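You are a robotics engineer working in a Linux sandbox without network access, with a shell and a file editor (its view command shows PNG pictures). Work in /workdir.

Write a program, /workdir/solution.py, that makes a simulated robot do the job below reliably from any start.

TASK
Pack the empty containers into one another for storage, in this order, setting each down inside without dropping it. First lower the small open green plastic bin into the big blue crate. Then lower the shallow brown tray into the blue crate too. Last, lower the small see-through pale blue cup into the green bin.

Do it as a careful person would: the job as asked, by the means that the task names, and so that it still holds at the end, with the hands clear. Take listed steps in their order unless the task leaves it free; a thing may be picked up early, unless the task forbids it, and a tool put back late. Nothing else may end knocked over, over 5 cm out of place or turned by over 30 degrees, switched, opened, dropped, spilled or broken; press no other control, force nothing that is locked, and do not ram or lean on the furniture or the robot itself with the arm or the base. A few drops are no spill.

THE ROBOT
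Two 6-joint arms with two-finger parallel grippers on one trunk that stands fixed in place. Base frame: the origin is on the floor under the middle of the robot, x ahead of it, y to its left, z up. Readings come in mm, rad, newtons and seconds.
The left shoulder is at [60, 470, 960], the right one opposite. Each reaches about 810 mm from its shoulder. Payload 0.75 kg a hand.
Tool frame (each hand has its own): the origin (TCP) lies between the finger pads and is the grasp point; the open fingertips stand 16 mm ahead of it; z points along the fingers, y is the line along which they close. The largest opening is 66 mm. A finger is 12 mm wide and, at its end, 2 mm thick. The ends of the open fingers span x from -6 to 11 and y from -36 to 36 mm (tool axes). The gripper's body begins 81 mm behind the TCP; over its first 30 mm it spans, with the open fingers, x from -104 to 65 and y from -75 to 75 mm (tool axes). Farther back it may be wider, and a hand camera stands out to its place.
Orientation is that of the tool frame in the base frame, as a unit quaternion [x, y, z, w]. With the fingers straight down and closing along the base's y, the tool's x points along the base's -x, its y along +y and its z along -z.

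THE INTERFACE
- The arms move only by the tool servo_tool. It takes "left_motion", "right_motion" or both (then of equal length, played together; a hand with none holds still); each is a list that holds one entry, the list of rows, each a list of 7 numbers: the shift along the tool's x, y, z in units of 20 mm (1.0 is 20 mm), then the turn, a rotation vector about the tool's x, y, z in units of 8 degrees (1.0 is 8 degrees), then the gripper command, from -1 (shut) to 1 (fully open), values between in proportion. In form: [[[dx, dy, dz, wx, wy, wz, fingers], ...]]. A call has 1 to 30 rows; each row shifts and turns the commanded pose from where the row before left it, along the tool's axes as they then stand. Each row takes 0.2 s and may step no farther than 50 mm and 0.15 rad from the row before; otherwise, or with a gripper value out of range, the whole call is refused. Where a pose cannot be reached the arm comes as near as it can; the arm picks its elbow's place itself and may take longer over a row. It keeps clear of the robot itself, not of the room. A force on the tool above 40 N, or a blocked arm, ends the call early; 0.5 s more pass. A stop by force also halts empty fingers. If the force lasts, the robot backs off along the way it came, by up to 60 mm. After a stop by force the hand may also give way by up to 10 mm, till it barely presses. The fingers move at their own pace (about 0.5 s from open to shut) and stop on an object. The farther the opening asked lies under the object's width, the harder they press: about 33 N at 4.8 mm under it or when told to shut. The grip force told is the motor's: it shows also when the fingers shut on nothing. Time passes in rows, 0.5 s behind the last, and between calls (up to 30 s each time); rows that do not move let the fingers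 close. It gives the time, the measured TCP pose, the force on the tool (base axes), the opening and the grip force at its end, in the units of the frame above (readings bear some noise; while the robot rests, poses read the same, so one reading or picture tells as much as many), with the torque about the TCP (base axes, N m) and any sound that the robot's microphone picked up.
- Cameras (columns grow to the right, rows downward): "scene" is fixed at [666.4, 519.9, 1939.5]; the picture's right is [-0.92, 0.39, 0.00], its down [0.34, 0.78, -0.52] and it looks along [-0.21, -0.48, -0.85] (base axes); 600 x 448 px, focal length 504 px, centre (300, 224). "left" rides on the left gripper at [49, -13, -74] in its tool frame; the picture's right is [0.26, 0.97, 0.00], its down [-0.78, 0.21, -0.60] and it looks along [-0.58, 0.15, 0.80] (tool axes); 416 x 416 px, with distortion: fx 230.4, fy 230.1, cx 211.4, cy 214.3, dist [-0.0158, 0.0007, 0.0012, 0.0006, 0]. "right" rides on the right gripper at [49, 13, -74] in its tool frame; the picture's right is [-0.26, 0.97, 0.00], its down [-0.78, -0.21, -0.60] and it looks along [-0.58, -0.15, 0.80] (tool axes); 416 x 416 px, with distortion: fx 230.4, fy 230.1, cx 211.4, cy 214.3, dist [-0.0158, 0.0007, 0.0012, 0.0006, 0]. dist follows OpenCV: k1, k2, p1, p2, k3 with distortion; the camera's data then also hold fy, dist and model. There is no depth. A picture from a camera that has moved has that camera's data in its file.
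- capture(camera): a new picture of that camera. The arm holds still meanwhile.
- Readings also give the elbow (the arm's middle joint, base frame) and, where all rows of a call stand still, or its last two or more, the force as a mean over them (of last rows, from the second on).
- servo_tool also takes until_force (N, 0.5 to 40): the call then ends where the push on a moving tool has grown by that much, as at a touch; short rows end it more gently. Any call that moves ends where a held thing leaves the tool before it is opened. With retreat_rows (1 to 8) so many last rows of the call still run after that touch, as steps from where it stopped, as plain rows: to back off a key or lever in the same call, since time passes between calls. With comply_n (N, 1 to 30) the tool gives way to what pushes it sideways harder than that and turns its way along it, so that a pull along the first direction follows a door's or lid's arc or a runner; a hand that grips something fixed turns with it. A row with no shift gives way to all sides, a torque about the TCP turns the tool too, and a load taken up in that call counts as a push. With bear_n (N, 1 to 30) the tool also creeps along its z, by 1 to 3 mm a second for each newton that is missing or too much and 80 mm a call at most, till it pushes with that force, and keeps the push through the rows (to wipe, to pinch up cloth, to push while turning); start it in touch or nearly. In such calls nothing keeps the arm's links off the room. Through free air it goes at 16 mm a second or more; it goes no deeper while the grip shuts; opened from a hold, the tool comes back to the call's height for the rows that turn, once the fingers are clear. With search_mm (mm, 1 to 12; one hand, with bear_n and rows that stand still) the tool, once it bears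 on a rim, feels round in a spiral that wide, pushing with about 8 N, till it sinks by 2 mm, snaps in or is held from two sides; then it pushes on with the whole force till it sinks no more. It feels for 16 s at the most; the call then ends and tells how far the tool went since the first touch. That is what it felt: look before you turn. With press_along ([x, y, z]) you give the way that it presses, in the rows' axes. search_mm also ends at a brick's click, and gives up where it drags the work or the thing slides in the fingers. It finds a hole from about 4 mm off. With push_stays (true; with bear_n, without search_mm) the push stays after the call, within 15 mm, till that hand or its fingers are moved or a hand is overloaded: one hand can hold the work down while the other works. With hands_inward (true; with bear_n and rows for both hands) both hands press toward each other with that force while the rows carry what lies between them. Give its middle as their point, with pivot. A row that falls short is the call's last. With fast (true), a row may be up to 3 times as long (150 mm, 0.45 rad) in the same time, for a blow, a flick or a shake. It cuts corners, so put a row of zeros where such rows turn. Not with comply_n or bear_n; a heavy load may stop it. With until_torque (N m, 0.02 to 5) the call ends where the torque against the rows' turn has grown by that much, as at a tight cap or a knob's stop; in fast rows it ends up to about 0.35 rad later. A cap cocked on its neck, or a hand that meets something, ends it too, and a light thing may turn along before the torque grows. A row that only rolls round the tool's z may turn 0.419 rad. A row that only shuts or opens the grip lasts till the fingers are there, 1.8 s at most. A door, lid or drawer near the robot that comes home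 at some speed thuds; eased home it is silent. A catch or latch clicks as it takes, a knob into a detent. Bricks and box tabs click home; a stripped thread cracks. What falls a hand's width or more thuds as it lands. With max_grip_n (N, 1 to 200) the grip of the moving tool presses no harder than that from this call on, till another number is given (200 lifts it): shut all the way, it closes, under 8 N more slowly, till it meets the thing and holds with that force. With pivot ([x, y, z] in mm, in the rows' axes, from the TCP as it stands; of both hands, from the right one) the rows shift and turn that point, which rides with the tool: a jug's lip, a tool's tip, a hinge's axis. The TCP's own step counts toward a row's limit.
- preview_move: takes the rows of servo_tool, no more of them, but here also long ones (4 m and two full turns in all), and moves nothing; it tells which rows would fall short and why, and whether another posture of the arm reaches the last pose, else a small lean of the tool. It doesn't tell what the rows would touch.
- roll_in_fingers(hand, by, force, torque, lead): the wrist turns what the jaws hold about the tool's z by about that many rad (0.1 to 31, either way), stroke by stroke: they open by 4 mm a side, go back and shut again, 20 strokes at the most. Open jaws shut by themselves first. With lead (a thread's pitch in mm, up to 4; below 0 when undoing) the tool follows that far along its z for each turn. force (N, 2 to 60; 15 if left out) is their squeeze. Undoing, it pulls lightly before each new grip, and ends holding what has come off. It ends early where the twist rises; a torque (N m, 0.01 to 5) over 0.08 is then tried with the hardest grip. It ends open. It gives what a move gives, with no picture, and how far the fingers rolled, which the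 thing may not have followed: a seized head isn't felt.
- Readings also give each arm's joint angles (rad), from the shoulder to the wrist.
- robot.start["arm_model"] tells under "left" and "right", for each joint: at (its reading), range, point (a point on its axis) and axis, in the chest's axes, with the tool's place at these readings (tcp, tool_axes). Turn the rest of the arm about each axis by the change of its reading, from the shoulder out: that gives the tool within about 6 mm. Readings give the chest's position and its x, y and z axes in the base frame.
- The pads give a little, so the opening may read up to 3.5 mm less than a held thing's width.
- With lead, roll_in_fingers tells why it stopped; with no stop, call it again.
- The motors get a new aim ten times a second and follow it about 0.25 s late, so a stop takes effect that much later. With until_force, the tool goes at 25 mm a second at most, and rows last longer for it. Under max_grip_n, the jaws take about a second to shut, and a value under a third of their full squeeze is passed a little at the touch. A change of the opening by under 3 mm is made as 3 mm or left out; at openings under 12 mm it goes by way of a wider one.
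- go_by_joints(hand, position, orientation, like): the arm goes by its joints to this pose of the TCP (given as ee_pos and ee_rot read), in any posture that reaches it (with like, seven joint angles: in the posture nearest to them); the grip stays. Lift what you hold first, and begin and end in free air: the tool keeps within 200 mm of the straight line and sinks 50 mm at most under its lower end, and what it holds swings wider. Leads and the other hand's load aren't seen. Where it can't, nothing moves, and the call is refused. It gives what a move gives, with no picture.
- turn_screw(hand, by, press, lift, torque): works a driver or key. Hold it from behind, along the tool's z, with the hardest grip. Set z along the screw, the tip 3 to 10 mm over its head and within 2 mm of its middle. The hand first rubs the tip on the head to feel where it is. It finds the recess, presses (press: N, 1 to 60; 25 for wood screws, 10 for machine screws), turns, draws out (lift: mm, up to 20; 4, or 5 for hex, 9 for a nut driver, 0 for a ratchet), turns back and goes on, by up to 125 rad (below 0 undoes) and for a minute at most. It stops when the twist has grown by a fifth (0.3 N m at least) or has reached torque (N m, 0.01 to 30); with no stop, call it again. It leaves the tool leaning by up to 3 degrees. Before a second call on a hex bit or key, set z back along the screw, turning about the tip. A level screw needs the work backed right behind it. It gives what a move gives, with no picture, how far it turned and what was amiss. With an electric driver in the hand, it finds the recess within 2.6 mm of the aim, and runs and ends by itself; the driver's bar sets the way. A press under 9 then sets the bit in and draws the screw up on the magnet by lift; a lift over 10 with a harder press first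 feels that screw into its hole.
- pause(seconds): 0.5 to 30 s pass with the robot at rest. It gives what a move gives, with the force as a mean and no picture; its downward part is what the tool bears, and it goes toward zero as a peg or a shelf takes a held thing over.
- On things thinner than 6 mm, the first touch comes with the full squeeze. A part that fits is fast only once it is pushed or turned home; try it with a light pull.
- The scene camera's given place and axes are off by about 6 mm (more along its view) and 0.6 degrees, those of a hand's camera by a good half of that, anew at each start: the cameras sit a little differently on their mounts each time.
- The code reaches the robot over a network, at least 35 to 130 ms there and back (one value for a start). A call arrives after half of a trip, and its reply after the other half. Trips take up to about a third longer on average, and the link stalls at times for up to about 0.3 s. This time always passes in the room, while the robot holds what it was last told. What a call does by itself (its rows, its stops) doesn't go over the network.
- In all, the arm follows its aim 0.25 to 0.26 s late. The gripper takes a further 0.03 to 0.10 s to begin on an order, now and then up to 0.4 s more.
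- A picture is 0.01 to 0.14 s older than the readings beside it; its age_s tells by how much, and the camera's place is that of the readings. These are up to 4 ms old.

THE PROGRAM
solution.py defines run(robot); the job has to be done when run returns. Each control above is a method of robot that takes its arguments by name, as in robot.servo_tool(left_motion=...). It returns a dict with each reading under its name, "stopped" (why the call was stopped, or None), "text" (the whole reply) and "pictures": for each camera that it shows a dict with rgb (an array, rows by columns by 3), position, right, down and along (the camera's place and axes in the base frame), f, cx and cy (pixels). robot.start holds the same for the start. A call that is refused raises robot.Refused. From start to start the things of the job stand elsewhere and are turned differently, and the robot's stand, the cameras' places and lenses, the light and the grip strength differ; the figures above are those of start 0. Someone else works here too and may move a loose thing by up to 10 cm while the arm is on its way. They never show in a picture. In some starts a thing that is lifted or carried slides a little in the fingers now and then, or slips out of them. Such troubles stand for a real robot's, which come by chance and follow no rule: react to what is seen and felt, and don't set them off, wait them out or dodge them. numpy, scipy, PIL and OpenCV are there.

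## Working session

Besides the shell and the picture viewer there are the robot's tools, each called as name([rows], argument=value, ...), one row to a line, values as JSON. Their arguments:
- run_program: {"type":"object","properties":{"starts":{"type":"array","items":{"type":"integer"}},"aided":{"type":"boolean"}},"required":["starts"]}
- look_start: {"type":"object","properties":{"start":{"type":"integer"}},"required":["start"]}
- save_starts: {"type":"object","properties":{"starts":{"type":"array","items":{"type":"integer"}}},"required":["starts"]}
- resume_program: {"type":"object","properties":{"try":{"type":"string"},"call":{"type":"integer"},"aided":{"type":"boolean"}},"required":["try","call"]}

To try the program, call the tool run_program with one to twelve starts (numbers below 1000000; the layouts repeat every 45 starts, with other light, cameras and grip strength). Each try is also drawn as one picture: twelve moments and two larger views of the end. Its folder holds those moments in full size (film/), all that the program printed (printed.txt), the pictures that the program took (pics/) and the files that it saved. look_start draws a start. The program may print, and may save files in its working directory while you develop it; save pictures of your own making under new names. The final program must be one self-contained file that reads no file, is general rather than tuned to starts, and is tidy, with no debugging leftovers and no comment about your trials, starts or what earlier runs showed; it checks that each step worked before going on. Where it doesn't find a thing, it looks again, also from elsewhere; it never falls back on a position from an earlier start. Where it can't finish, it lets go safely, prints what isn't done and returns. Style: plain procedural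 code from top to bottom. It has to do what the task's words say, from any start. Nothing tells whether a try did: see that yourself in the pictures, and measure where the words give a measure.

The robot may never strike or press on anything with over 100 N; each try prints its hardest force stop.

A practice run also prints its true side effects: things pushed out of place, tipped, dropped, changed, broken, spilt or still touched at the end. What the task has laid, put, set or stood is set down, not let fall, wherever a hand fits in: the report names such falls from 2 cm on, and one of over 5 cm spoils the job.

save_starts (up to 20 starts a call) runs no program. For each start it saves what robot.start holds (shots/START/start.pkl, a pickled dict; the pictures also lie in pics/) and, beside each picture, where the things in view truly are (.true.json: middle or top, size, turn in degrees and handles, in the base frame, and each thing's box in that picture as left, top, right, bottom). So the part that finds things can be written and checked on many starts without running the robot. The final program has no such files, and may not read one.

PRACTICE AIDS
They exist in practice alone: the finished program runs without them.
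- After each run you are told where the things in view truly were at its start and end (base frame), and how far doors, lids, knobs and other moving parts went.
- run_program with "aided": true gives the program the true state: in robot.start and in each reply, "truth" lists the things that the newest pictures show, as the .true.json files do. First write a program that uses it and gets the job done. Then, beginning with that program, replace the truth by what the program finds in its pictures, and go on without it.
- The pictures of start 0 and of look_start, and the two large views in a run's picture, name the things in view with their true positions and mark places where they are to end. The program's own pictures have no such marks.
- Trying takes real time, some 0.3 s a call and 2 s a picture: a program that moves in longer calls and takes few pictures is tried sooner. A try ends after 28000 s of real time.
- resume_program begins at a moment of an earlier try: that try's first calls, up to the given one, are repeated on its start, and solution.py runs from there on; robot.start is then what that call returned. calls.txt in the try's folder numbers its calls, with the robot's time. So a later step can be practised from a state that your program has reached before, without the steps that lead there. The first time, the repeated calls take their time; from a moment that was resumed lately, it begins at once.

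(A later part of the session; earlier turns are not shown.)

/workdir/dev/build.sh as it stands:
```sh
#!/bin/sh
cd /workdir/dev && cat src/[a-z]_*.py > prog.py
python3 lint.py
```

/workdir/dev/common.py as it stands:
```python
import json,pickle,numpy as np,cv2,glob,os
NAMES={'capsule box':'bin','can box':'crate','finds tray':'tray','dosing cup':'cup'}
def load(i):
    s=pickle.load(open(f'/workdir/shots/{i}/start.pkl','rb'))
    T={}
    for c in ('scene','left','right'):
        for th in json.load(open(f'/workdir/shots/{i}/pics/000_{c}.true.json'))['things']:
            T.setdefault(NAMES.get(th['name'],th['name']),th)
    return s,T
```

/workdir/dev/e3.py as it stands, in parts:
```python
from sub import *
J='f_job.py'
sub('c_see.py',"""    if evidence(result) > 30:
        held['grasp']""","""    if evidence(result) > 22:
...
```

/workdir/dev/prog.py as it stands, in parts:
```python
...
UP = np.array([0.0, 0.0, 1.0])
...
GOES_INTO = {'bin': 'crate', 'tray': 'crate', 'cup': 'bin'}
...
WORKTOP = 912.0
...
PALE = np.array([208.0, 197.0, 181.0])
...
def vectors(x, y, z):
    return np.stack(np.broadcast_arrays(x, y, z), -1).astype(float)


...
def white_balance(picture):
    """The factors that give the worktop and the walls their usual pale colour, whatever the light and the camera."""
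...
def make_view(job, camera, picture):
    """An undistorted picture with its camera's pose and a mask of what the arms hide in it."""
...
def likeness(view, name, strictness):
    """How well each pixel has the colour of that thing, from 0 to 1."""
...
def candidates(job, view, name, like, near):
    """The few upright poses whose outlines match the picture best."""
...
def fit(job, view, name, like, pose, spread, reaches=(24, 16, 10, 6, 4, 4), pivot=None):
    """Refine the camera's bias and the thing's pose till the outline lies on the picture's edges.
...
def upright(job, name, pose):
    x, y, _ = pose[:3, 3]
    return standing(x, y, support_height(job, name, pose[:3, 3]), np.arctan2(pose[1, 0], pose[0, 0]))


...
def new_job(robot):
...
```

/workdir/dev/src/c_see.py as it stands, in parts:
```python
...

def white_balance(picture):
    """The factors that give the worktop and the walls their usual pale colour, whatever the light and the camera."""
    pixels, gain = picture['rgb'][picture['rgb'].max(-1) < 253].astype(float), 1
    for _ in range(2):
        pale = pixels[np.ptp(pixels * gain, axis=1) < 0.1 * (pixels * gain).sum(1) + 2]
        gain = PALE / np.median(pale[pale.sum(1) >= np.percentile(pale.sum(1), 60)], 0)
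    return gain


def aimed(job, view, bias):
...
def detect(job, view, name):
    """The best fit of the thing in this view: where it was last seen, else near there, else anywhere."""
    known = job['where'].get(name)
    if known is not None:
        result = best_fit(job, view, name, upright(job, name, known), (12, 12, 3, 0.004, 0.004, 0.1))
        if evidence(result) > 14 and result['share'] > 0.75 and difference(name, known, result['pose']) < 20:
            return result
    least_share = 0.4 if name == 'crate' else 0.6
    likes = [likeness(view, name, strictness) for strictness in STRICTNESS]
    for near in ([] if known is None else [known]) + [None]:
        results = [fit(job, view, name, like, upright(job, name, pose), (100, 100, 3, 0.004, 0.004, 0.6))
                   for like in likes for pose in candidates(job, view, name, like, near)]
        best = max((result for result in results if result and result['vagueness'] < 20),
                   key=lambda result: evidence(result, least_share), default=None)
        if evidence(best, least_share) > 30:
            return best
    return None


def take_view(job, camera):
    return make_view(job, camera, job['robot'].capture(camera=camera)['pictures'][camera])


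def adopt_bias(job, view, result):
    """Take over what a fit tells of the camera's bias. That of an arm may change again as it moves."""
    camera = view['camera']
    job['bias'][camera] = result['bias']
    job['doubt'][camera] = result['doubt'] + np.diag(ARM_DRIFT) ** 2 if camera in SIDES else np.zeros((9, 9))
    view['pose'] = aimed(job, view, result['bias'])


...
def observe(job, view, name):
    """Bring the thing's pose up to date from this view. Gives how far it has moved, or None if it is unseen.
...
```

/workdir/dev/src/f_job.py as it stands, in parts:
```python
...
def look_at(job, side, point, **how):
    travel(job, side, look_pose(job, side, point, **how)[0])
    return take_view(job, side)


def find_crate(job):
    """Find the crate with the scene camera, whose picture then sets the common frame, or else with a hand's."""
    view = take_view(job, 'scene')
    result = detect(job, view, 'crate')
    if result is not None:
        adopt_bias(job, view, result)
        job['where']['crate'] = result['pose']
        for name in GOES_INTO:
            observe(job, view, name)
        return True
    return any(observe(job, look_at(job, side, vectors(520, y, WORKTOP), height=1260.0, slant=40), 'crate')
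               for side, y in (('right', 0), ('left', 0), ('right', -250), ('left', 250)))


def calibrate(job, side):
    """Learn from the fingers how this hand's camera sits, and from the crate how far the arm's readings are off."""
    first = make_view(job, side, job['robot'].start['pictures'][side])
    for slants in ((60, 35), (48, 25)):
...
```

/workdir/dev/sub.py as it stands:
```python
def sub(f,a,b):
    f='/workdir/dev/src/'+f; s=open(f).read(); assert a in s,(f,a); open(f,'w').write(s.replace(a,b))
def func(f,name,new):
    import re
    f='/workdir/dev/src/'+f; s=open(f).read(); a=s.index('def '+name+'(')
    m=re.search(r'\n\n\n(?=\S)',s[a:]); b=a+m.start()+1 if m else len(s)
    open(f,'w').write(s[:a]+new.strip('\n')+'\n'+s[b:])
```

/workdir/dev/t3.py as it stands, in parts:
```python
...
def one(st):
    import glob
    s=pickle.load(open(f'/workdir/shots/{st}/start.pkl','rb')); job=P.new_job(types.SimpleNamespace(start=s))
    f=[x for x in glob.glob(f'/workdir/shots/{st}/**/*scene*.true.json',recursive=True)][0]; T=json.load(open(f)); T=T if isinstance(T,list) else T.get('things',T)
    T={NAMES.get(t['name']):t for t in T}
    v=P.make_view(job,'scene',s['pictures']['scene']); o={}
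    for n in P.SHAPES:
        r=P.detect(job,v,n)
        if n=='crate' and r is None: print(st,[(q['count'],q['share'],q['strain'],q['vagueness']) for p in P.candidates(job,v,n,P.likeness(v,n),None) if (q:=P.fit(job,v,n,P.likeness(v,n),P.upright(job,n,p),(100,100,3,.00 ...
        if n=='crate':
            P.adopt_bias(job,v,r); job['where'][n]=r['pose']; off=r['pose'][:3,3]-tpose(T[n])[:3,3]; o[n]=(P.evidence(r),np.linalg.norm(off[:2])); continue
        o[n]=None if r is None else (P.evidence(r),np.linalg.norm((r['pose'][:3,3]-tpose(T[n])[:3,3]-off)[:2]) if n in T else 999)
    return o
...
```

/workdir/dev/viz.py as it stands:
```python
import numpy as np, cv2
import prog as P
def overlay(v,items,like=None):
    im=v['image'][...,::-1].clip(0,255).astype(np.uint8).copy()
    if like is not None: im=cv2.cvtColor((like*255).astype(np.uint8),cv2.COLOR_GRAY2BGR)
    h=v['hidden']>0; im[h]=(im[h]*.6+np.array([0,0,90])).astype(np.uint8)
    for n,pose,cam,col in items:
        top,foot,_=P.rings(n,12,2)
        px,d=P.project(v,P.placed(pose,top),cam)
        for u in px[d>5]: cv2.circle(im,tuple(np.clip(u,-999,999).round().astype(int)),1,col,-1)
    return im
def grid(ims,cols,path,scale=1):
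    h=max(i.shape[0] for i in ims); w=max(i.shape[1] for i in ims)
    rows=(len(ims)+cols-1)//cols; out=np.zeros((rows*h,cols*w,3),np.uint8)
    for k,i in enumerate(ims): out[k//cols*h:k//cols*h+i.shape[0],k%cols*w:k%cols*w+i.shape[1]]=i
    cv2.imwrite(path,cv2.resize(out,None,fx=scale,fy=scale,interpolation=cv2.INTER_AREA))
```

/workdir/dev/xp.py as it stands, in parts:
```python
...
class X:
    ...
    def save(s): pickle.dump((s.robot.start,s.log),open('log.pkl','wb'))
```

View /tmp/a.png

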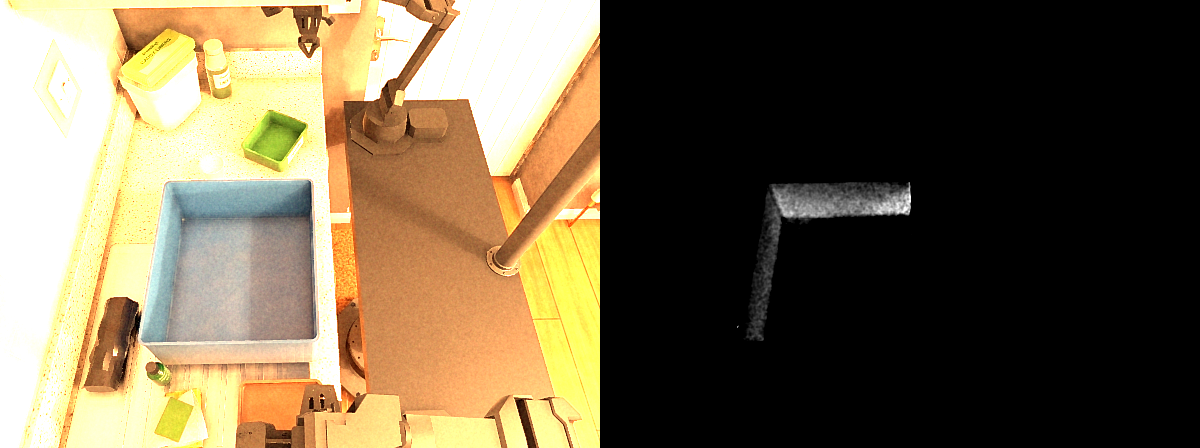

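```bash
cd /workdir/dev && cat > t31.py <<'E'
import os,pickle,numpy as np, prog as P
np.set_printoptions(precision=2,suppress=True,linewidth=200)
def wb(picture):
    pixels = picture['rgb'][picture['rgb'].max(-1) < 253].astype(float)
    pale = pixels
    for brightest in (80, 60, 60):
        gain = P.PALE / np.median(pale[pale.sum(1) >= np.percentile(pale.sum(1), brightest)], 0)
        pale = pixels[np.ptp(pixels * gain, axis=1) < 0.1 * (pixels * gain).sum(1) + 2]
    return gain
G={c:[] for c in ('scene','left','right')}
for st in sorted(int(x) for x in os.listdir('/workdir/shots')):
    s=pickle.load(open(f'/workdir/shots/{st}/start.pkl','rb'))
    for c in G:
        p=s['pictures'][c]; a,b=P.white_balance(p),wb(p); G[c].append(b)
        if np.abs(a/b-1).max()>0.02: print(st,c,a,b,(p['rgb'].max(-1)>=253).mean().round(2))
for c in G:
    g=np.array(G[c]); print(c,len(g),'lum',np.percentile(g[:,1],[0,5,50,95,100]),'r/g',np.percentile(g[:,0]/g[:,1],[0,5,50,95,100]),'b/g',np.percentile(g[:,2]/g[:,1],[0,5,50,95,100]))
E
python3 t31.py
cat > t32.py <<'E'
import json,pickle,types,numpy as np, prog as P
from PIL import Image
s=pickle.load(open('/workdir/shots/8096/start.pkl','rb')); job=P.new_job(types.SimpleNamespace(start=s))
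n='crate'
for f,side in (('003_right','right'),('007_left','left'),('015_left','left')):
    p=json.load(open(f'/workdir/runs/023_start8096/pics/{f}.json')); p['rgb']=np.array(Image.open(f'/workdir/runs/023_start8096/pics/{f}.png').convert('RGB'))
    v=P.make_view(job,side,p); like=P.likeness(v,n,1)
    print(f,[(q and (q['count'],round(q['share'],2),round(q['strain'],1),round(q['vagueness']),q['pose'][:2,3].round())) for p in P.candidates(job,v,n,like,None) for q in [P.fit(job,v,n,like,P.upright(job,n,p),(100,100,3,.004,.004,.6))]])
E
python3 t32.py; cat devsol.py; ls; sed -n 1,200p harness.py 2>/dev/null
```

```text
0 right [0.99 1.01 1.02] [0.97 0.98 0.97] 0.0
7 scene [1.17 1.15 1.15] [1.   1.08 1.21] 0.0
26 scene [1.09 1.09 1.06] [0.88 1.01 1.15] 0.01
30 scene [1.12 1.15 1.18] [0.96 1.07 1.25] 0.0
45 scene [0.96 0.97 1.05] [0.94 0.97 1.08] 0.0
66 scene [0.98 1.06 1.15] [1.   1.11 1.2 ] 0.0
90 scene [1.02 1.03 1.03] [0.92 0.98 1.08] 0.0
91 scene [0.89 0.87 0.87] [0.88 0.85 0.83] 0.02
138 scene [1.08 1.07 1.05] [1.08 1.06 1.01] 0.0
139 scene [1.1  1.15 1.13] [1.06 1.11 1.15] 0.0
8096 scene [2.77 2.56 1.81] [0.87 1.06 1.17] 0.01
20016 right [1.04 1.14 1.24] [0.94 1.05 1.21] 0.28
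scene 135 lum [0.84 0.89 0.98 1.14 1.31] r/g [0.81 0.94 1.01 1.06 1.13] b/g [0.88 0.92 0.97 1.09 1.17]
left 135 lum [0.85 0.91 1.   1.13 1.23] r/g [0.91 0.94 1.01 1.06 1.09] b/g [0.91 0.96 1.01 1.06 1.13]
right 135 lum [0.87 0.91 1.06 1.21 1.3 ] r/g [0.9  0.93 0.98 1.03 1.09] b/g [0.94 0.98 1.04 1.1  1.15]
003_right [(np.float64(12.0), np.float64(0.5), np.float64(0.2), 38, array([409., 225.])), (np.float64(33.0), np.float64(0.77), np.float64(1.1), 31, array([423., 113.])), (np.float64(15.0), np.float64(0.43), np.float64(0.1), 37, array([419., 193.]))]
007_left [(np.float64(44.0), np.float64(0.67), np.float64(0.4), 29, array([509.,  22.])), (np.float64(43.0), np.float64(0.67), np.float64(0.6), 27, array([508.,  33.])), (np.float64(33.0), np.float64(0.54), np.float64(0.5), 26, array([505.,  98.])), (np.float64(45.0), np.float64(0.75), np.float64(0.4), 25, array([504., 107.]))]
015_left [(np.float64(38.0), np.float64(0.78), np.float64(0.7), 26, array([505., 103.])), (np.float64(44.0), np.float64(0.98), np.float64(1.0), 25, array([473.,  97.])), (np.float64(40.0), np.float64(0.82), np.float64(0.7), 26, array([504., 101.])), (np.float64(39.0), np.float64(0.8), np.float64(0.7), 26, array([504., 100.]))]
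import sys
sys.path.insert(0, '/workdir/dev')
from harness import run
__pycache__
build.sh
col.pkl
col.py
common.py
devsol.py
e1.py
e2.py
e3.py
harness.py
inject.json
kin.py
lint.py
m0.png
m1.png
m2.png
m_left.png
m_right.png
m_scene.png
meas.pkl
o1.txt
o2.txt
prog.py
prog_old.py
reach.py
rp.py
rp.txt
show.py
sm.py
sm.sh
src
src_old
sub.py
t1.py
t10.py
t11.py
t12.py
t13.py
t14.py
t15.py
t16.py
t17.py
t18.py
t19.py
t2.py
t20.py
t21.py
t3.py
t30.py
t31.py
t32.py
t4.py
t5.py
t6.py
t7.py
t8.py
t9.py
v.png
v1.py
vis.py
viz.py
xp.py
import sys, pickle, copy, time, numpy as np, cv2, traceback
import prog as P
from viz import overlay
from common import NAMES
np.set_printoptions(precision=1,suppress=True,linewidth=200)
def tpose(t): return P.standing(*t['centre'][:2],t['foot_top_z'][0],np.radians(t['yaw']))
def run(robot):
    out=open('dev.txt','w'); S=dict(n=0,truth={},views=[],job=None)
    INJ=None
    try:
        import json,fcntl
        with open('/workdir/dev/inject.json','r+') as f:
            fcntl.flock(f,fcntl.LOCK_EX); L=json.load(f)
            if L: INJ=L.pop(0); f.seek(0); f.truncate(); json.dump(L,f)
    except OSError as e: print(e)
    def log(*a): print(*a,file=out,flush=True)
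    class R:
        start=robot.start
        def __getattr__(s,k):
            def call(**kw):
                h=S['job'] and S['job']['held']
                if k=='servo_tool' and h and INJ and h['name']==INJ[0] and h['side']+'_motion' in kw:
                    S['k']=S.get('k',0)+1
                    if S['k']==INJ[1]:
                        key=h['side']+'_motion'; rows=kw[key][0]; robot.servo_tool(**{key:[rows[:max(1,int(len(rows)*INJ[2]))]]})
                        robot.servo_tool(**{key:[[[0]*6+[-.5]]*2]}); r=robot.servo_tool(**{key:[[[0]*6+[-1]]]}); log('SAY INJECTED',INJ,r[h['side']+'_ee_pos']); r['stopped']='injected'; return r
                r=getattr(robot,k)(**kw); S['n']+=1
                if k=='capture':
                    S['truth']={NAMES.get(t['name']):t for t in r.get('truth') or []}; S['pic']=r['pictures'][kw['camera']]; S['keys']=list(r)
                return r
            return call
    def wrap(name,after=None,before=None):
        f=getattr(P,name)
        def g(*a,**k):
            if before: before(*a,**k)
            r=f(*a,**k)
            if after: after(r,*a,**k)
            return r
        g.__name__=name; setattr(P,name,g)
    def snap(job): return copy.deepcopy({k:v for k,v in job.items() if k not in('robot','reply')})|dict(reply={k:v for k,v in job['reply'].items() if k!='pictures'})
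    def a_view(v,job,cam):
        S['job']=job; v['id']=len(S['views']); S['views'].append(dict(cam=cam,pic=S['pic'],job=snap(job),truth=S['truth'],call=S['n'])); v['truth']=S['truth']
        h=job['held']; x=''
        if h and h['name'] in S['truth']:
            t=S['truth'][h['name']]; e=P.tool_now(job,h['side'])@np.linalg.inv(h['grasp']); c=P.placed(e,P.SHAPES[h['name']]['height']/2*P.UP[None])[0]
            x=f"held exp-true {c-t['centre']-S.get('off',0)} tilt {np.degrees(np.arccos(e[2,2])):.0f}/{t['tilt']}"
        log(f"#{S['n']} view{v['id']} {cam} {x}")
    wrap('take_view',a_view)
    def fmt(r): return 'None' if r is None else f"n{r['count']:.0f} s{r['share']:.2f} st{r['strain']:.1f} ev{P.evidence(r):.0f}"
    def a_detect(r,job,v,name,*a,**k):
        t=v.get('truth',{}).get(name); x=''
        if r and t:
            if name=='crate' and 'off' not in S: S['off']=r['pose'][:3,3]-tpose(t)[:3,3]
            x=f"est-true {r['pose'][:3,3]-tpose(t)[:3,3]-S.get('off',0)} yaw {(np.degrees(np.arctan2(r['pose'][1,0],r['pose'][0,0]))-t['yaw']+90)%180-90:.0f}"
        elif t: x=f"true {t['centre']} tilt {t['tilt']}"
        log(f"    {name} {fmt(r)} {r['pose'][:3,3] if r else ''} {x}")
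    wrap('detect',a_detect)
    wrap('find_mount',lambda r,job,vs: log('  mount',(np.linalg.inv(job['told_mount'][vs[0]['camera']])@job['mount'][vs[0]['camera']])[:3,3]))
    wrap('calibrate',lambda r,job,side: log('  calibrated',r,job['bias'][side][:3],np.degrees(job['bias'][side][3:])))
    def a_hold(r,job,v):
        h=job['held']; t=v['truth'].get(h['name'])
        if t and r is not None:
            e=P.tool_now(job,h['side'])@np.linalg.inv(h['grasp']); c=P.placed(e,P.SHAPES[h['name']]['height']/2*P.UP[None])[0]
            log(f"  slid {r:.0f} now {c-t['centre']-S.get('off',0)} tilt {np.degrees(np.arccos(e[2,2])):.0f}")
    wrap('check_hold',a_hold)
    def a_move(r,job,side,way,step=25,**k):
        t=P.tool_now(job,side); rp=job['reply']
        log(f"#{S['n']} t{rp['time']} {side[0]} to {way[-1][:3,3].round()} err {t[:3,3]-way[-1][:3,3]} rot {np.degrees(P.turn_of(t@np.linalg.inv(way[-1])))} F {np.round(rp[side+'_force'])} gap {rp[side+'_finger_gap']} span {np.linalg.norm(P.posture(side,P.reading_of(rp,side))[1]-P.SHOULDER[side]):.0f} {'TOUCH ' if k else ''}{(r or '')[:110]}")
    wrap('move',a_move)
    wrap('sink',lambda r,*a: log('  touch at',r))
    wrap('set_fingers',lambda r,job,side,o: log(f"#{S['n']} fingers {o} -> {job['reply'][side+'_finger_gap']}"))
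    def a_choose(o,job,name):
        if o is None: return log('PLAN none')
        tool=o['goal']@o['grasp']; th=P.obstacles(job,name,o['goal'][:3,3]); pts,rad,sl=P.arm_points(job,o['side'],tool,22)
        log(f"PLAN {name} {o['side']} cost {o['cost']:.0f} tilt {np.degrees(np.arccos(-o['grasp'][2,2])):.0f} grasp {o['grasp'][:3,3]} goal {o['goal'][:3,3]} clear {P.clearance(pts,th,rad):.0f}/{P.clearance(P.placed(o['goal'],P.skeleton(name)),th):.0f}")
    wrap('choose',a_choose)
    for n in ('pick','locate','calibrate','pack'): wrap(n,before=lambda job,x,*a,n=n,**k: log('==',n,x))
    wrap('put',before=lambda job,g: log('== put',job['held']['name']))
    P.print=lambda *a: (log('SAY',*a),print(*[str(x)[:130] for x in a]))
    t0=time.time()
    try: P.run(R())
    finally:
        log(S.get('keys')); pickle.dump(S['views'],open('views.pkl','wb')); print('calls',S['n'],'real',round(time.time()-t0))
```

```bash
cd /workdir/dev && python3 - <<'E'
from sub import *
func('c_see.py','white_balance','''
def white_balance(picture):
    """The factors that give the worktop and the walls their usual pale colour, whatever the light and the camera."""
    pale = pixels = picture['rgb'][picture['rgb'].max(-1) < 253].astype(float)
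    for darker in (80, 60, 60):
        gain = PALE / np.median(pale[pale.sum(1) >= np.percentile(pale.sum(1), darker)], 0)
        pale = pixels[np.ptp(pixels * gain, axis=1) < 0.1 * (pixels * gain).sum(1) + 2]
    return gain
''')
sub('c_see.py',"    least_share = 0.4 if name == 'crate' else 0.6\n","    least_share, vaguest = (0.4, 45) if name == 'crate' else (0.6, 20)\n")
sub('c_see.py',"result['vagueness'] < 20","result['vagueness'] < vaguest")
func('f_job.py','find_crate','''
def find_crate(job):
    """Find the crate with the scene camera, whose picture then sets the common frame, or else with a hand's."""
    def seen_near(side, point):
        return observe(job, look_at(job, side, point + 130 * UP, height=1190.0, slant=40), 'crate') is not None

    view = take_view(job, 'scene')
    result = detect(job, view, 'crate')
    if result is None:
        return any(seen_near(side, vectors(500, y, WORKTOP)) and seen_near(side, job['where']['crate'][:3, 3])
                   for side, y in (('left', 100), ('right', -100), ('left', 300), ('right', -300)))
    adopt_bias(job, view, result)
    job['where']['crate'] = result['pose']
    for name in GOES_INTO:
        observe(job, view, name)
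    return True
''')
s=open('harness.py').read()
s=s.replace("                if k=='capture':\n","                if k=='capture' and kw['camera']=='scene' and INJ and INJ[0]=='blind':\n                    r['pictures']['scene']['rgb']=r['pictures']['scene']['rgb']*0+128\n                if k=='capture':\n")
open('harness.py','w').write(s)
s=open('t3.py').read().replace("P.likeness(v,n)","P.likeness(v,n,1)"); open('t3.py','w').write(s)
E
./build.sh; nproc; time python3 t3.py; cat sm.py
```

```text
2
crate 96/8 96/5 94/3 76/10 94/13 94/1 96/4 81/4 96/10 91/20 76/7 96/9 88/6 94/9 96/7 96/6 94/3 91/4 94/8 96/6 94/7 73/7 96/2 86/8 96/9 96/8 31/13 96/8 74/18 78/3 36/6 94/12 96/6 88/8 86/9 56/4 96/7 96/2 96/8 89/19 63/3 96/9 96/10 88/9 94/12 96/4 89/11 56/3 94/16 81/16 84/7 96/17 94/13 96/7 96/3 96/7 96/3 96/4 69/18 92/4 96/13 96/12 96/12 96/6 51/7 96/9 88/2 96/10 81/7 84/2 86/11 96/6 86/15 94/7 88/12 96/5 96/2 78/3 94/4 88/12 88/17 96/17 94/12 61/11 80/4 88/10 94/1 91/5 96/6 76/14 96/10 96/3 76/15 71/7 96/12 77/19 43/11 96/7 91/3 76/18 96/7 94/14 88/6 94/13 84/6 91/5 96/7 96/10 96/8 91/2 94/2 88/18 84/8 96/8 96/7 94/1 88/7 91/6 96/10 96/19 96/6 96/4 71/14 91/3 96/5 91/6 87/19 56/9 80/7 94/10 96/4 91/6 59/8 76/7 96/12
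bin 45/6 74/4 61/4 51/1 49/5 86/2 68/7 44/3 91/1 86/4 66/5 60/5 47/8 74/6 81/5 40/4 72/1 55/8 76/4 54/4 96/4 66/5 56/5 64/9 88/7 50/8 58/4 74/5 63/6 82/3 66/3 68/3 61/7 59/8 94/8 36/6 86/3 56/6 56/10 86/5 44/8 78/4 91/4 38/1 80/9 78/5 54/5 51/6 47/12 38/4 51/5 39/5 47/11 54/8 52/4 94/3 63/6 45/7 94/2 91/6 54/7 96/4 78/5 78/3 49/3 55/2 50/4 68/6 60/6 87/12 41/1 81/5 66/6 46/7 88/3 80/6 61/6 88/1 56/3 84/5 78/1 56/6 96/2 46/12 60/10 80/0 57/2 60/7 51/7 96/2 96/5 61/4 48/6 96/1 96/4 72/4 54/2 78/6 81/3 33/3 59/4 74/2 32/10 69/2 47/4 68/2 74/6 51/5 41/8 66/2 48/9 68/8 88/4 36/3 81/5 78/6 62/10 68/1 58/3 61/6 55/5 96/5 94/8 62/5 96/3 81/3 46/12 70/1 58/4 56/4 74/5 52/8 96/6 39/3 48/7
tray 81/3 76/2 71/3 35/5 91/3 59/1 62/4 31/2 86/1 48/5 10:- 94/3 59/4 58/3 86/4 91/3 16:- 52/2 94/1 58/1 78/2 21:- 65/1 23:- 82/1 81/3 26:- 61/2 59/2 29:- 30:- 91/2 86/2 61/1 76/3 41/2 81/1 47:- 86/4 63/3 50:- 78/1 71/0 48/6 88/5 76/1 38/2 52/4 68/1 59:- 78/4 91/2 64/1 91/2 59/1 91/2 58/2 86/1 68:- 83/1 83/2 78/1 96/1 84/2 42/2 91/2 76:- 44/4 78:- 88/0 46/6 66/1 92:- 94/3 68/3 86/3 46/3 53/2 62/3 62/2 30/2 62/1 94/2 81/2 78/2 60/4 88/1 81/2 51/0 91/3 65/1 53/1 46/2 113:- 114:- 38/3 116:- 72/4 67/3 119:- 78/3 88/1 61/3 58/4 124:- 46/2 78/2 58/3 84/1 91/2 48/1 53/4 32/5 84/2 91/2 56/3 68/4 36/5 8096:- 81/3 42/3 81/1 58/3 41/4 42/2 62/3 91/2 48/3 38/2 70/2 74/1 45/2 31/2 34/1 70/2
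cup 52/7 57/5 2:- 58/1 42/3 52/1 38/4 7:- 55/1 59/7 47/3 44/3 36/3 54/3 46/3 57/3 16:- 48/4 58/3 53/4 58/6 48/3 48/2 37/4 41/4 52/5 26:- 44/4 43/4 58/4 30:- 62/3 58/6 48/6 46/4 45:- 58/4 32/2 36/1 31/3 50:- 44/2 64/4 53:- 50/5 49/4 41/1 46/7 48/8 58/2 45/3 51/6 48/6 58/5 48/3 60/3 58/6 43/3 54/3 69:- 49/4 36/1 46/3 60/3 40/5 53/0 59/5 56/5 45/2 45/8 90:- 45/3 31/3 35/0 38/2 48/4 35/2 60/2 38/4 51/2 60/2 44/1 55/4 45/9 31/4 52/3 60/2 49/4 46/4 62/1 60/7 53/6 39/4 57/3 34/5 45/5 116:- 49/4 57/6 46/2 52/3 59/3 52/7 53/3 36/6 50/4 48/5 47/3 38/4 62/2 36/5 38/5 59/3 32/1 58/4 58/7 45/5 60/3 47/3 56/7 41/3 47/1 20004:- 40/2 44/2 49/4 45/6 50/2 44/3 20011:- 58/3 48/4 46/4 20015:- 47/5
import sys,glob,re
for d in sorted(glob.glob(f'/workdir/runs/{sys.argv[1]}_*'),key=lambda d:int(d.split('start')[-1])):
    out=[d.split('_')[-1]]; ctx=''; cam=''
    for l in open(d+'/dev.txt'):
        l=re.sub(' +',' ',l.strip()).replace('[ ','[').replace(' ]',']')
        if l.startswith('=='): ctx=l[3:]
        if m:=re.match(r'#\d+ view(\d+) (\w)',l): cam=m[2]+m[1]
        if m:=re.match(r'PLAN (\w+) (\w)\w+ cost (\d+) tilt (\d+).*clear (.*)',l): out.append(f'\n  {m[1]} {m[2]} c{m[3]} t{m[4]} {m[5]}:')
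        elif l.startswith('PLAN'): out.append(l)
        elif m:=re.match(r'touch at (-?\d+)',l): out.append(f'T{m[1]}')
        elif l.startswith('touch at') and ctx.startswith('put'): out.append('T-none')
        elif m:=re.search(r'fingers 0 -> (.*)',l): out.append('g'+m[1])
        elif m:=re.search(r'scene held exp-true \[(.*)\] tilt (.*)',l): out.append('H('+','.join(f'{float(x):.0f}' for x in m[1].split())+' '+m[2]+')')
        elif m:=re.match(r'slid (\d+) now \[(.*)\] tilt (.*)',l): out.append('>('+','.join(f'{float(x):.0f}' for x in m[2].split())+' '+m[3]+')')
        elif l.startswith('SAY'): out.append('!!'+l[4:110].replace('Setback in ',''))
        elif l.startswith('calibrated False'): out.append('NOCAL')
        elif (m:=re.match(r'(\w+) None',l)) and cam[0]!='s' and ctx.endswith(m[1]): out.append(f'?{m[1]}@{cam}')
        elif (m:=re.match(r'(\w+) n(\d+) s([\d.]+)',l)) and ctx.startswith('pick'): out.append(f'{m[2]}/{m[3][-3:] if m[3][0]=="0" else "1"}')
    print(' '.join(out))
real	9m9.592s
user	16m5.820s
sys	1m39.795s
```

```bash
cd /workdir/dev && cat > t33.py <<'E'
import sys,pickle,types,numpy as np
import prog as P
from PIL import Image
rows=[]
for st in sys.argv[1:]:
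    s=pickle.load(open(f'/workdir/shots/{st}/start.pkl','rb')); job=P.new_job(types.SimpleNamespace(start=s))
    v=P.make_view(job,'scene',s['pictures']['scene'])
    im=np.clip(v['image'],0,255).astype(np.uint8); lk=np.dstack([P.likeness(v,n,1) for n in ('tray','cup','crate')])
    rows.append(np.hstack([s['pictures']['scene']['rgb'],im,(lk*255).astype(np.uint8)]))
im=Image.fromarray(np.vstack(rows)); im.resize((im.width*3//4,im.height*3//4),Image.LANCZOS).save('/tmp/a.png')
E
python3 t33.py 26 30 7 8096
```

```text
(no output)
```

View /tmp/a.png

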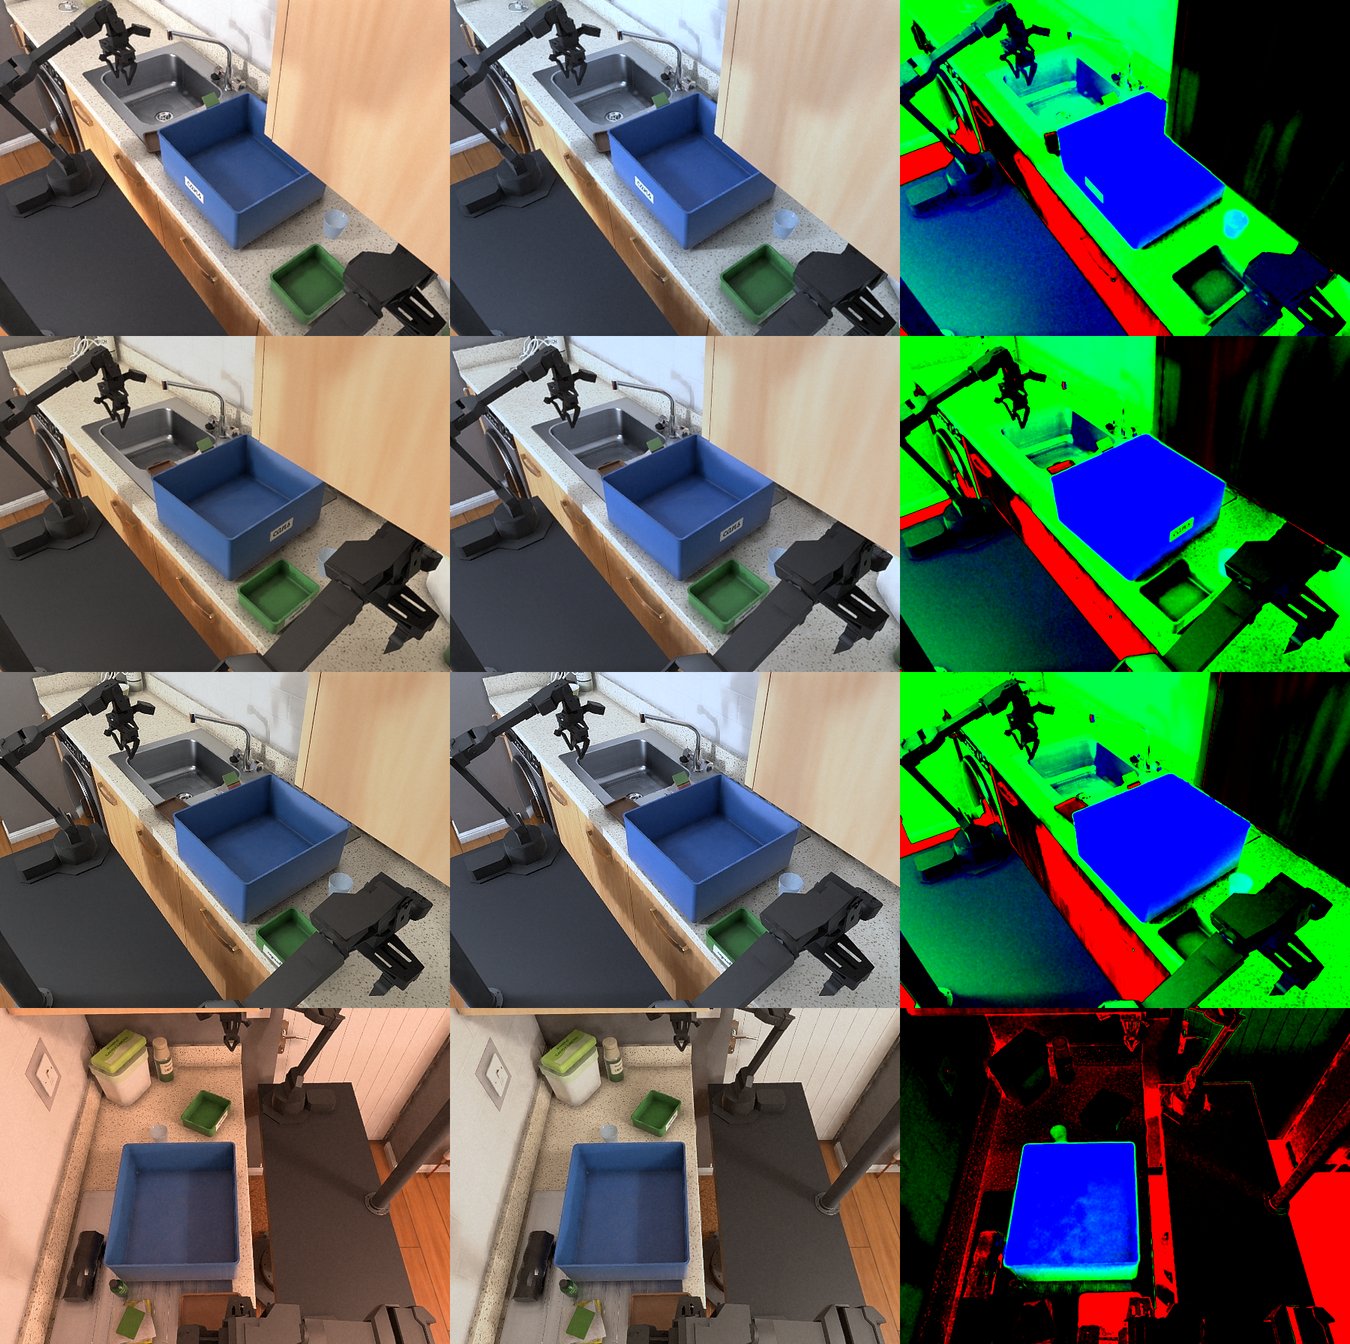

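```bash
cd /workdir/dev && cat > t31.py <<'E'
import os,pickle,numpy as np, prog as P
np.set_printoptions(precision=2,suppress=True,linewidth=200)
def core(pixels,gain):
    for _ in range(2):
        pale = pixels[np.ptp(pixels * gain, axis=1) < 0.1 * (pixels * gain).sum(1) + 2]
        gain = P.PALE / np.median(pale[pale.sum(1) >= np.percentile(pale.sum(1), 60)], 0)
    return gain
def px(p): return p['rgb'][::2,::2][p['rgb'][::2,::2].max(-1) < 253].astype(float)
def old(p): return core(px(p),1)
def grey(p):
    x=px(p); return core(x,1/np.median((x+1)/(x+1).mean(1,keepdims=True),0))
def warm(p):
    x=px(p); return core(x,P.PALE/P.PALE.mean()/np.median((x+1)/(x+1).mean(1,keepdims=True),0))
G={c:[] for c in ('scene','left','right')}
for st in sorted(int(x) for x in os.listdir('/workdir/shots')):
    s=pickle.load(open(f'/workdir/shots/{st}/start.pkl','rb'))
    for c in G:
        p=s['pictures'][c]; a,b,w=old(p),grey(p),warm(p); G[c].append(w)
        if max(np.abs(a/b-1).max(),np.abs(a/w-1).max())>0.015: print(st,c,a,b,w,(p['rgb'].max(-1)>=253).mean().round(2))
for c in G:
    g=np.array(G[c]); print(c,len(g),'lum',np.percentile(g[:,1],[0,5,50,95,100]),'r/g',np.percentile(g[:,0]/g[:,1],[0,5,50,95,100]),'b/g',np.percentile(g[:,2]/g[:,1],[0,5,50,95,100]))
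E
python3 t31.py
```

```text
6 scene [0.94 0.96 0.96] [0.94 0.97 0.98] [0.94 0.96 0.97] 0.0
7 scene [1.16 1.15 1.14] [1.   1.08 1.21] [1.17 1.15 1.15] 0.0
18 scene [1.01 1.04 1.06] [1.01 1.07 1.14] [1.02 1.06 1.1 ] 0.0
24 scene [1.11 1.16 1.18] [1.12 1.17 1.21] [1.11 1.16 1.18] 0.0
26 scene [1.08 1.09 1.06] [0.88 1.01 1.15] [1.08 1.09 1.06] 0.01
30 scene [1.12 1.15 1.18] [0.96 1.08 1.27] [1.11 1.13 1.18] 0.0
45 scene [0.96 0.97 1.05] [0.93 0.98 1.12] [0.95 0.97 1.07] 0.0
52 scene [1.06 1.05 1.06] [1.08 1.06 1.06] [1.12 1.1  1.05] 0.0
57 scene [1.13 1.18 1.26] [1.04 1.14 1.3 ] [1.13 1.18 1.26] 0.0
66 scene [0.98 1.06 1.14] [1.   1.1  1.21] [1.  1.1 1.2] 0.0
90 scene [1.02 1.03 1.03] [0.92 0.98 1.08] [1.   1.01 1.04] 0.0
91 scene [0.89 0.87 0.87] [0.9  0.88 0.89] [0.89 0.87 0.87] 0.02
102 scene [0.91 0.92 0.93] [0.92 0.98 1.02] [0.92 0.94 0.98] 0.0
109 scene [0.95 0.95 0.93] [0.96 0.96 0.94] [0.95 0.95 0.92] 0.0
116 scene [0.92 0.97 0.98] [0.92 0.97 1.  ] [1.03 1.01 0.94] 0.0
137 scene [1.01 1.05 1.11] [1.   1.05 1.13] [1.01 1.06 1.12] 0.0
139 scene [1.1  1.15 1.13] [1.06 1.11 1.15] [1.07 1.13 1.15] 0.0
8096 scene [2.77 2.56 1.81] [0.87 1.08 1.18] [0.87 1.07 1.18] 0.01
20015 scene [1.06 1.08 1.13] [1.06 1.09 1.15] [1.06 1.09 1.15] 0.0
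20016 right [1.03 1.13 1.24] [0.94 1.04 1.2 ] [0.94 1.05 1.21] 0.28
scene 135 lum [0.84 0.89 0.99 1.14 1.31] r/g [0.81 0.95 1.01 1.06 1.13] b/g [0.88 0.92 0.97 1.07 1.1 ]
left 135 lum [0.85 0.91 1.   1.14 1.23] r/g [0.91 0.94 1.01 1.06 1.1 ] b/g [0.91 0.96 1.   1.06 1.13]
right 135 lum [0.87 0.91 1.06 1.21 1.3 ] r/g [0.9  0.93 0.98 1.03 1.09] b/g [0.94 0.98 1.04 1.1  1.15]
```

```bash
cd /workdir/dev && sed -i 's#return core(x,1/np.median((x+1)/(x+1).mean(1,keepdims=True),0))#return core(x,(P.PALE/P.PALE.mean())**0.6/np.median((x+1)/(x+1).mean(1,keepdims=True),0))#' t31.py && python3 t31.py | head -30; python3 - <<'E'
from sub import *
func('c_see.py','white_balance','''
def white_balance(picture):
    """The factors that give the worktop and the walls their usual pale colour, whatever the light and the camera."""
    pixels = picture['rgb'][picture['rgb'].max(-1) < 253] + 1.0
    gain = PALE / np.median(pixels / pixels.sum(1, keepdims=True), 0)
    for _ in range(2):
        pale = pixels[np.ptp(pixels * gain, axis=1) < 0.1 * (pixels * gain).sum(1)]
        gain = PALE / np.median(pale[pale.sum(1) >= np.percentile(pale.sum(1), 60)], 0)
    return gain
''')
E
./build.sh; python3 t33.py 116 52 102 66
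```

```text
18 scene [1.01 1.04 1.06] [1.02 1.06 1.12] [1.02 1.06 1.1 ] 0.0
30 scene [1.12 1.15 1.18] [0.97 1.06 1.22] [1.11 1.13 1.18] 0.0
45 scene [0.96 0.97 1.05] [0.94 0.98 1.08] [0.95 0.97 1.07] 0.0
52 scene [1.06 1.05 1.06] [1.13 1.11 1.05] [1.12 1.1  1.05] 0.0
66 scene [0.98 1.06 1.14] [1.  1.1 1.2] [1.  1.1 1.2] 0.0
90 scene [1.02 1.03 1.03] [0.92 0.98 1.08] [1.   1.01 1.04] 0.0
102 scene [0.91 0.92 0.93] [0.92 0.95 0.99] [0.92 0.94 0.98] 0.0
116 scene [0.92 0.97 0.98] [0.99 0.97 0.95] [1.03 1.01 0.94] 0.0
139 scene [1.1  1.15 1.13] [1.06 1.11 1.15] [1.07 1.13 1.15] 0.0
8096 scene [2.77 2.56 1.81] [0.87 1.07 1.18] [0.87 1.07 1.18] 0.01
20016 right [1.03 1.13 1.24] [0.94 1.05 1.21] [0.94 1.05 1.21] 0.28
scene 135 lum [0.84 0.89 0.99 1.14 1.31] r/g [0.81 0.95 1.01 1.06 1.13] b/g [0.88 0.92 0.97 1.07 1.1 ]
left 135 lum [0.85 0.91 1.   1.14 1.23] r/g [0.91 0.94 1.01 1.06 1.1 ] b/g [0.91 0.96 1.   1.06 1.13]
right 135 lum [0.87 0.91 1.06 1.21 1.3 ] r/g [0.9  0.93 0.98 1.03 1.09] b/g [0.94 0.98 1.04 1.1  1.15]
```

View /tmp/a.png

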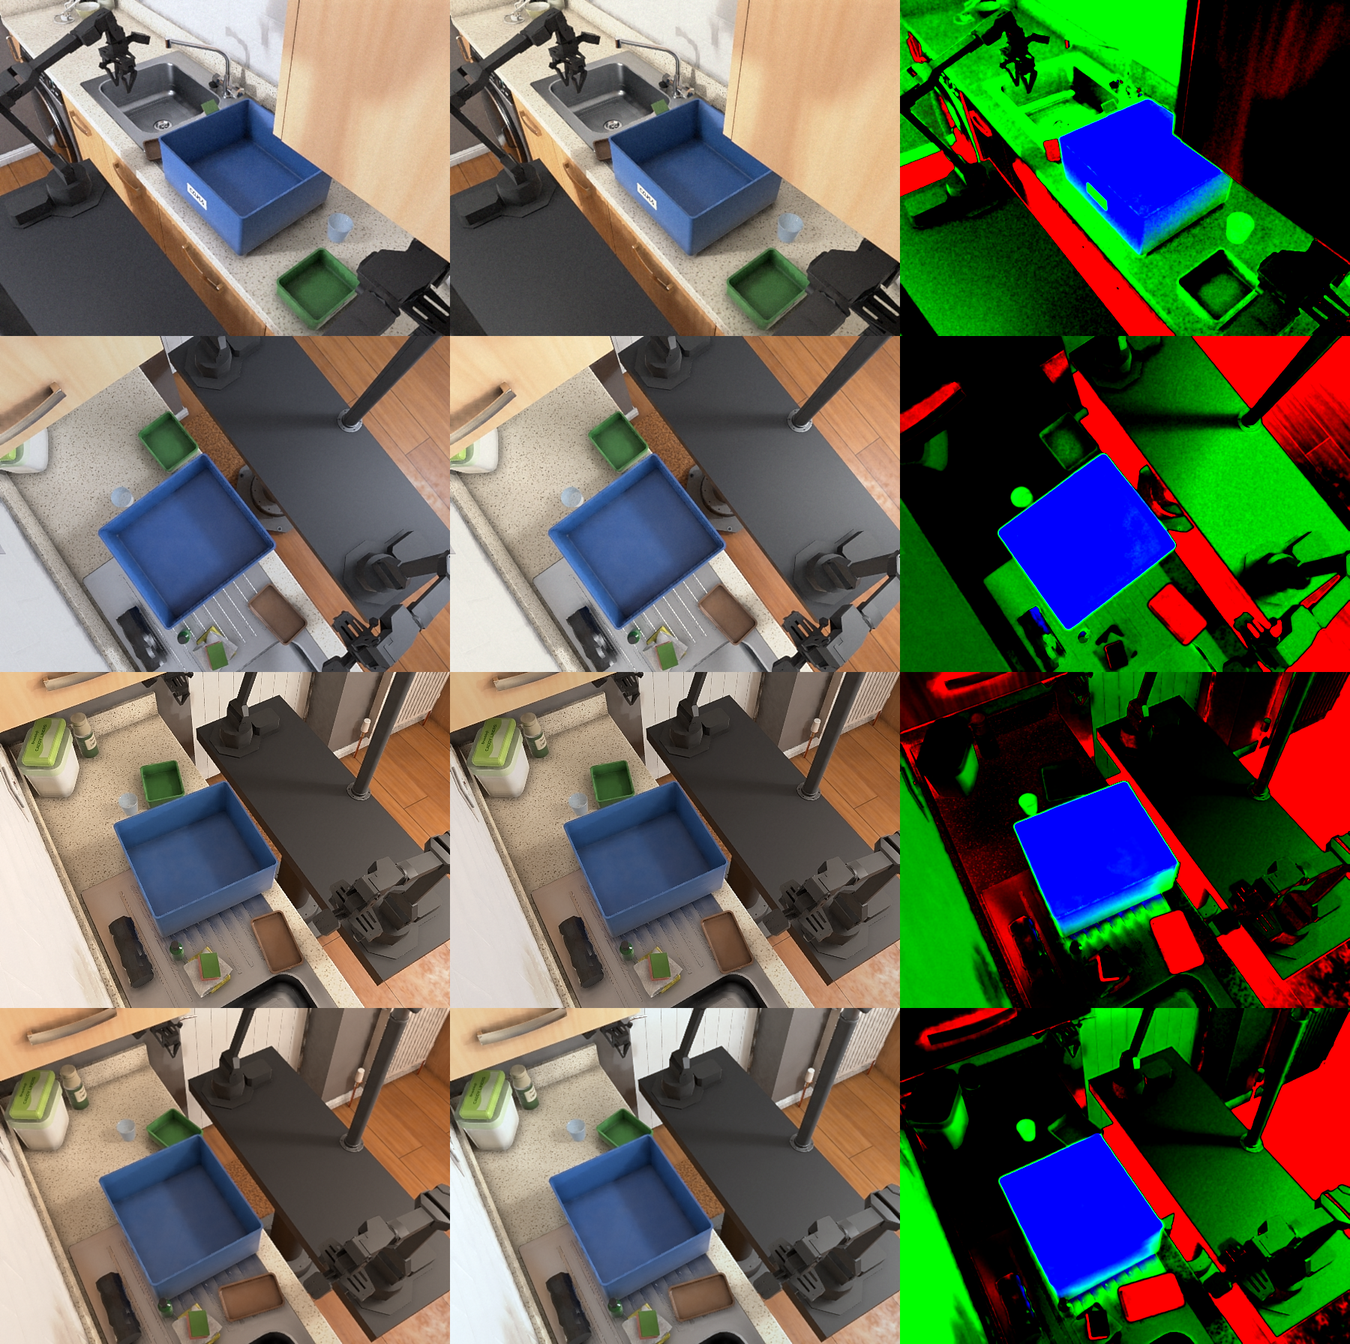

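```bash
cd /workdir/dev && python3 -c "
import json; json.dump([['blind',0,0]]*6,open('inject.json','w'))" && cp devsol.py ../solution.py
```

```text
(no output)
```

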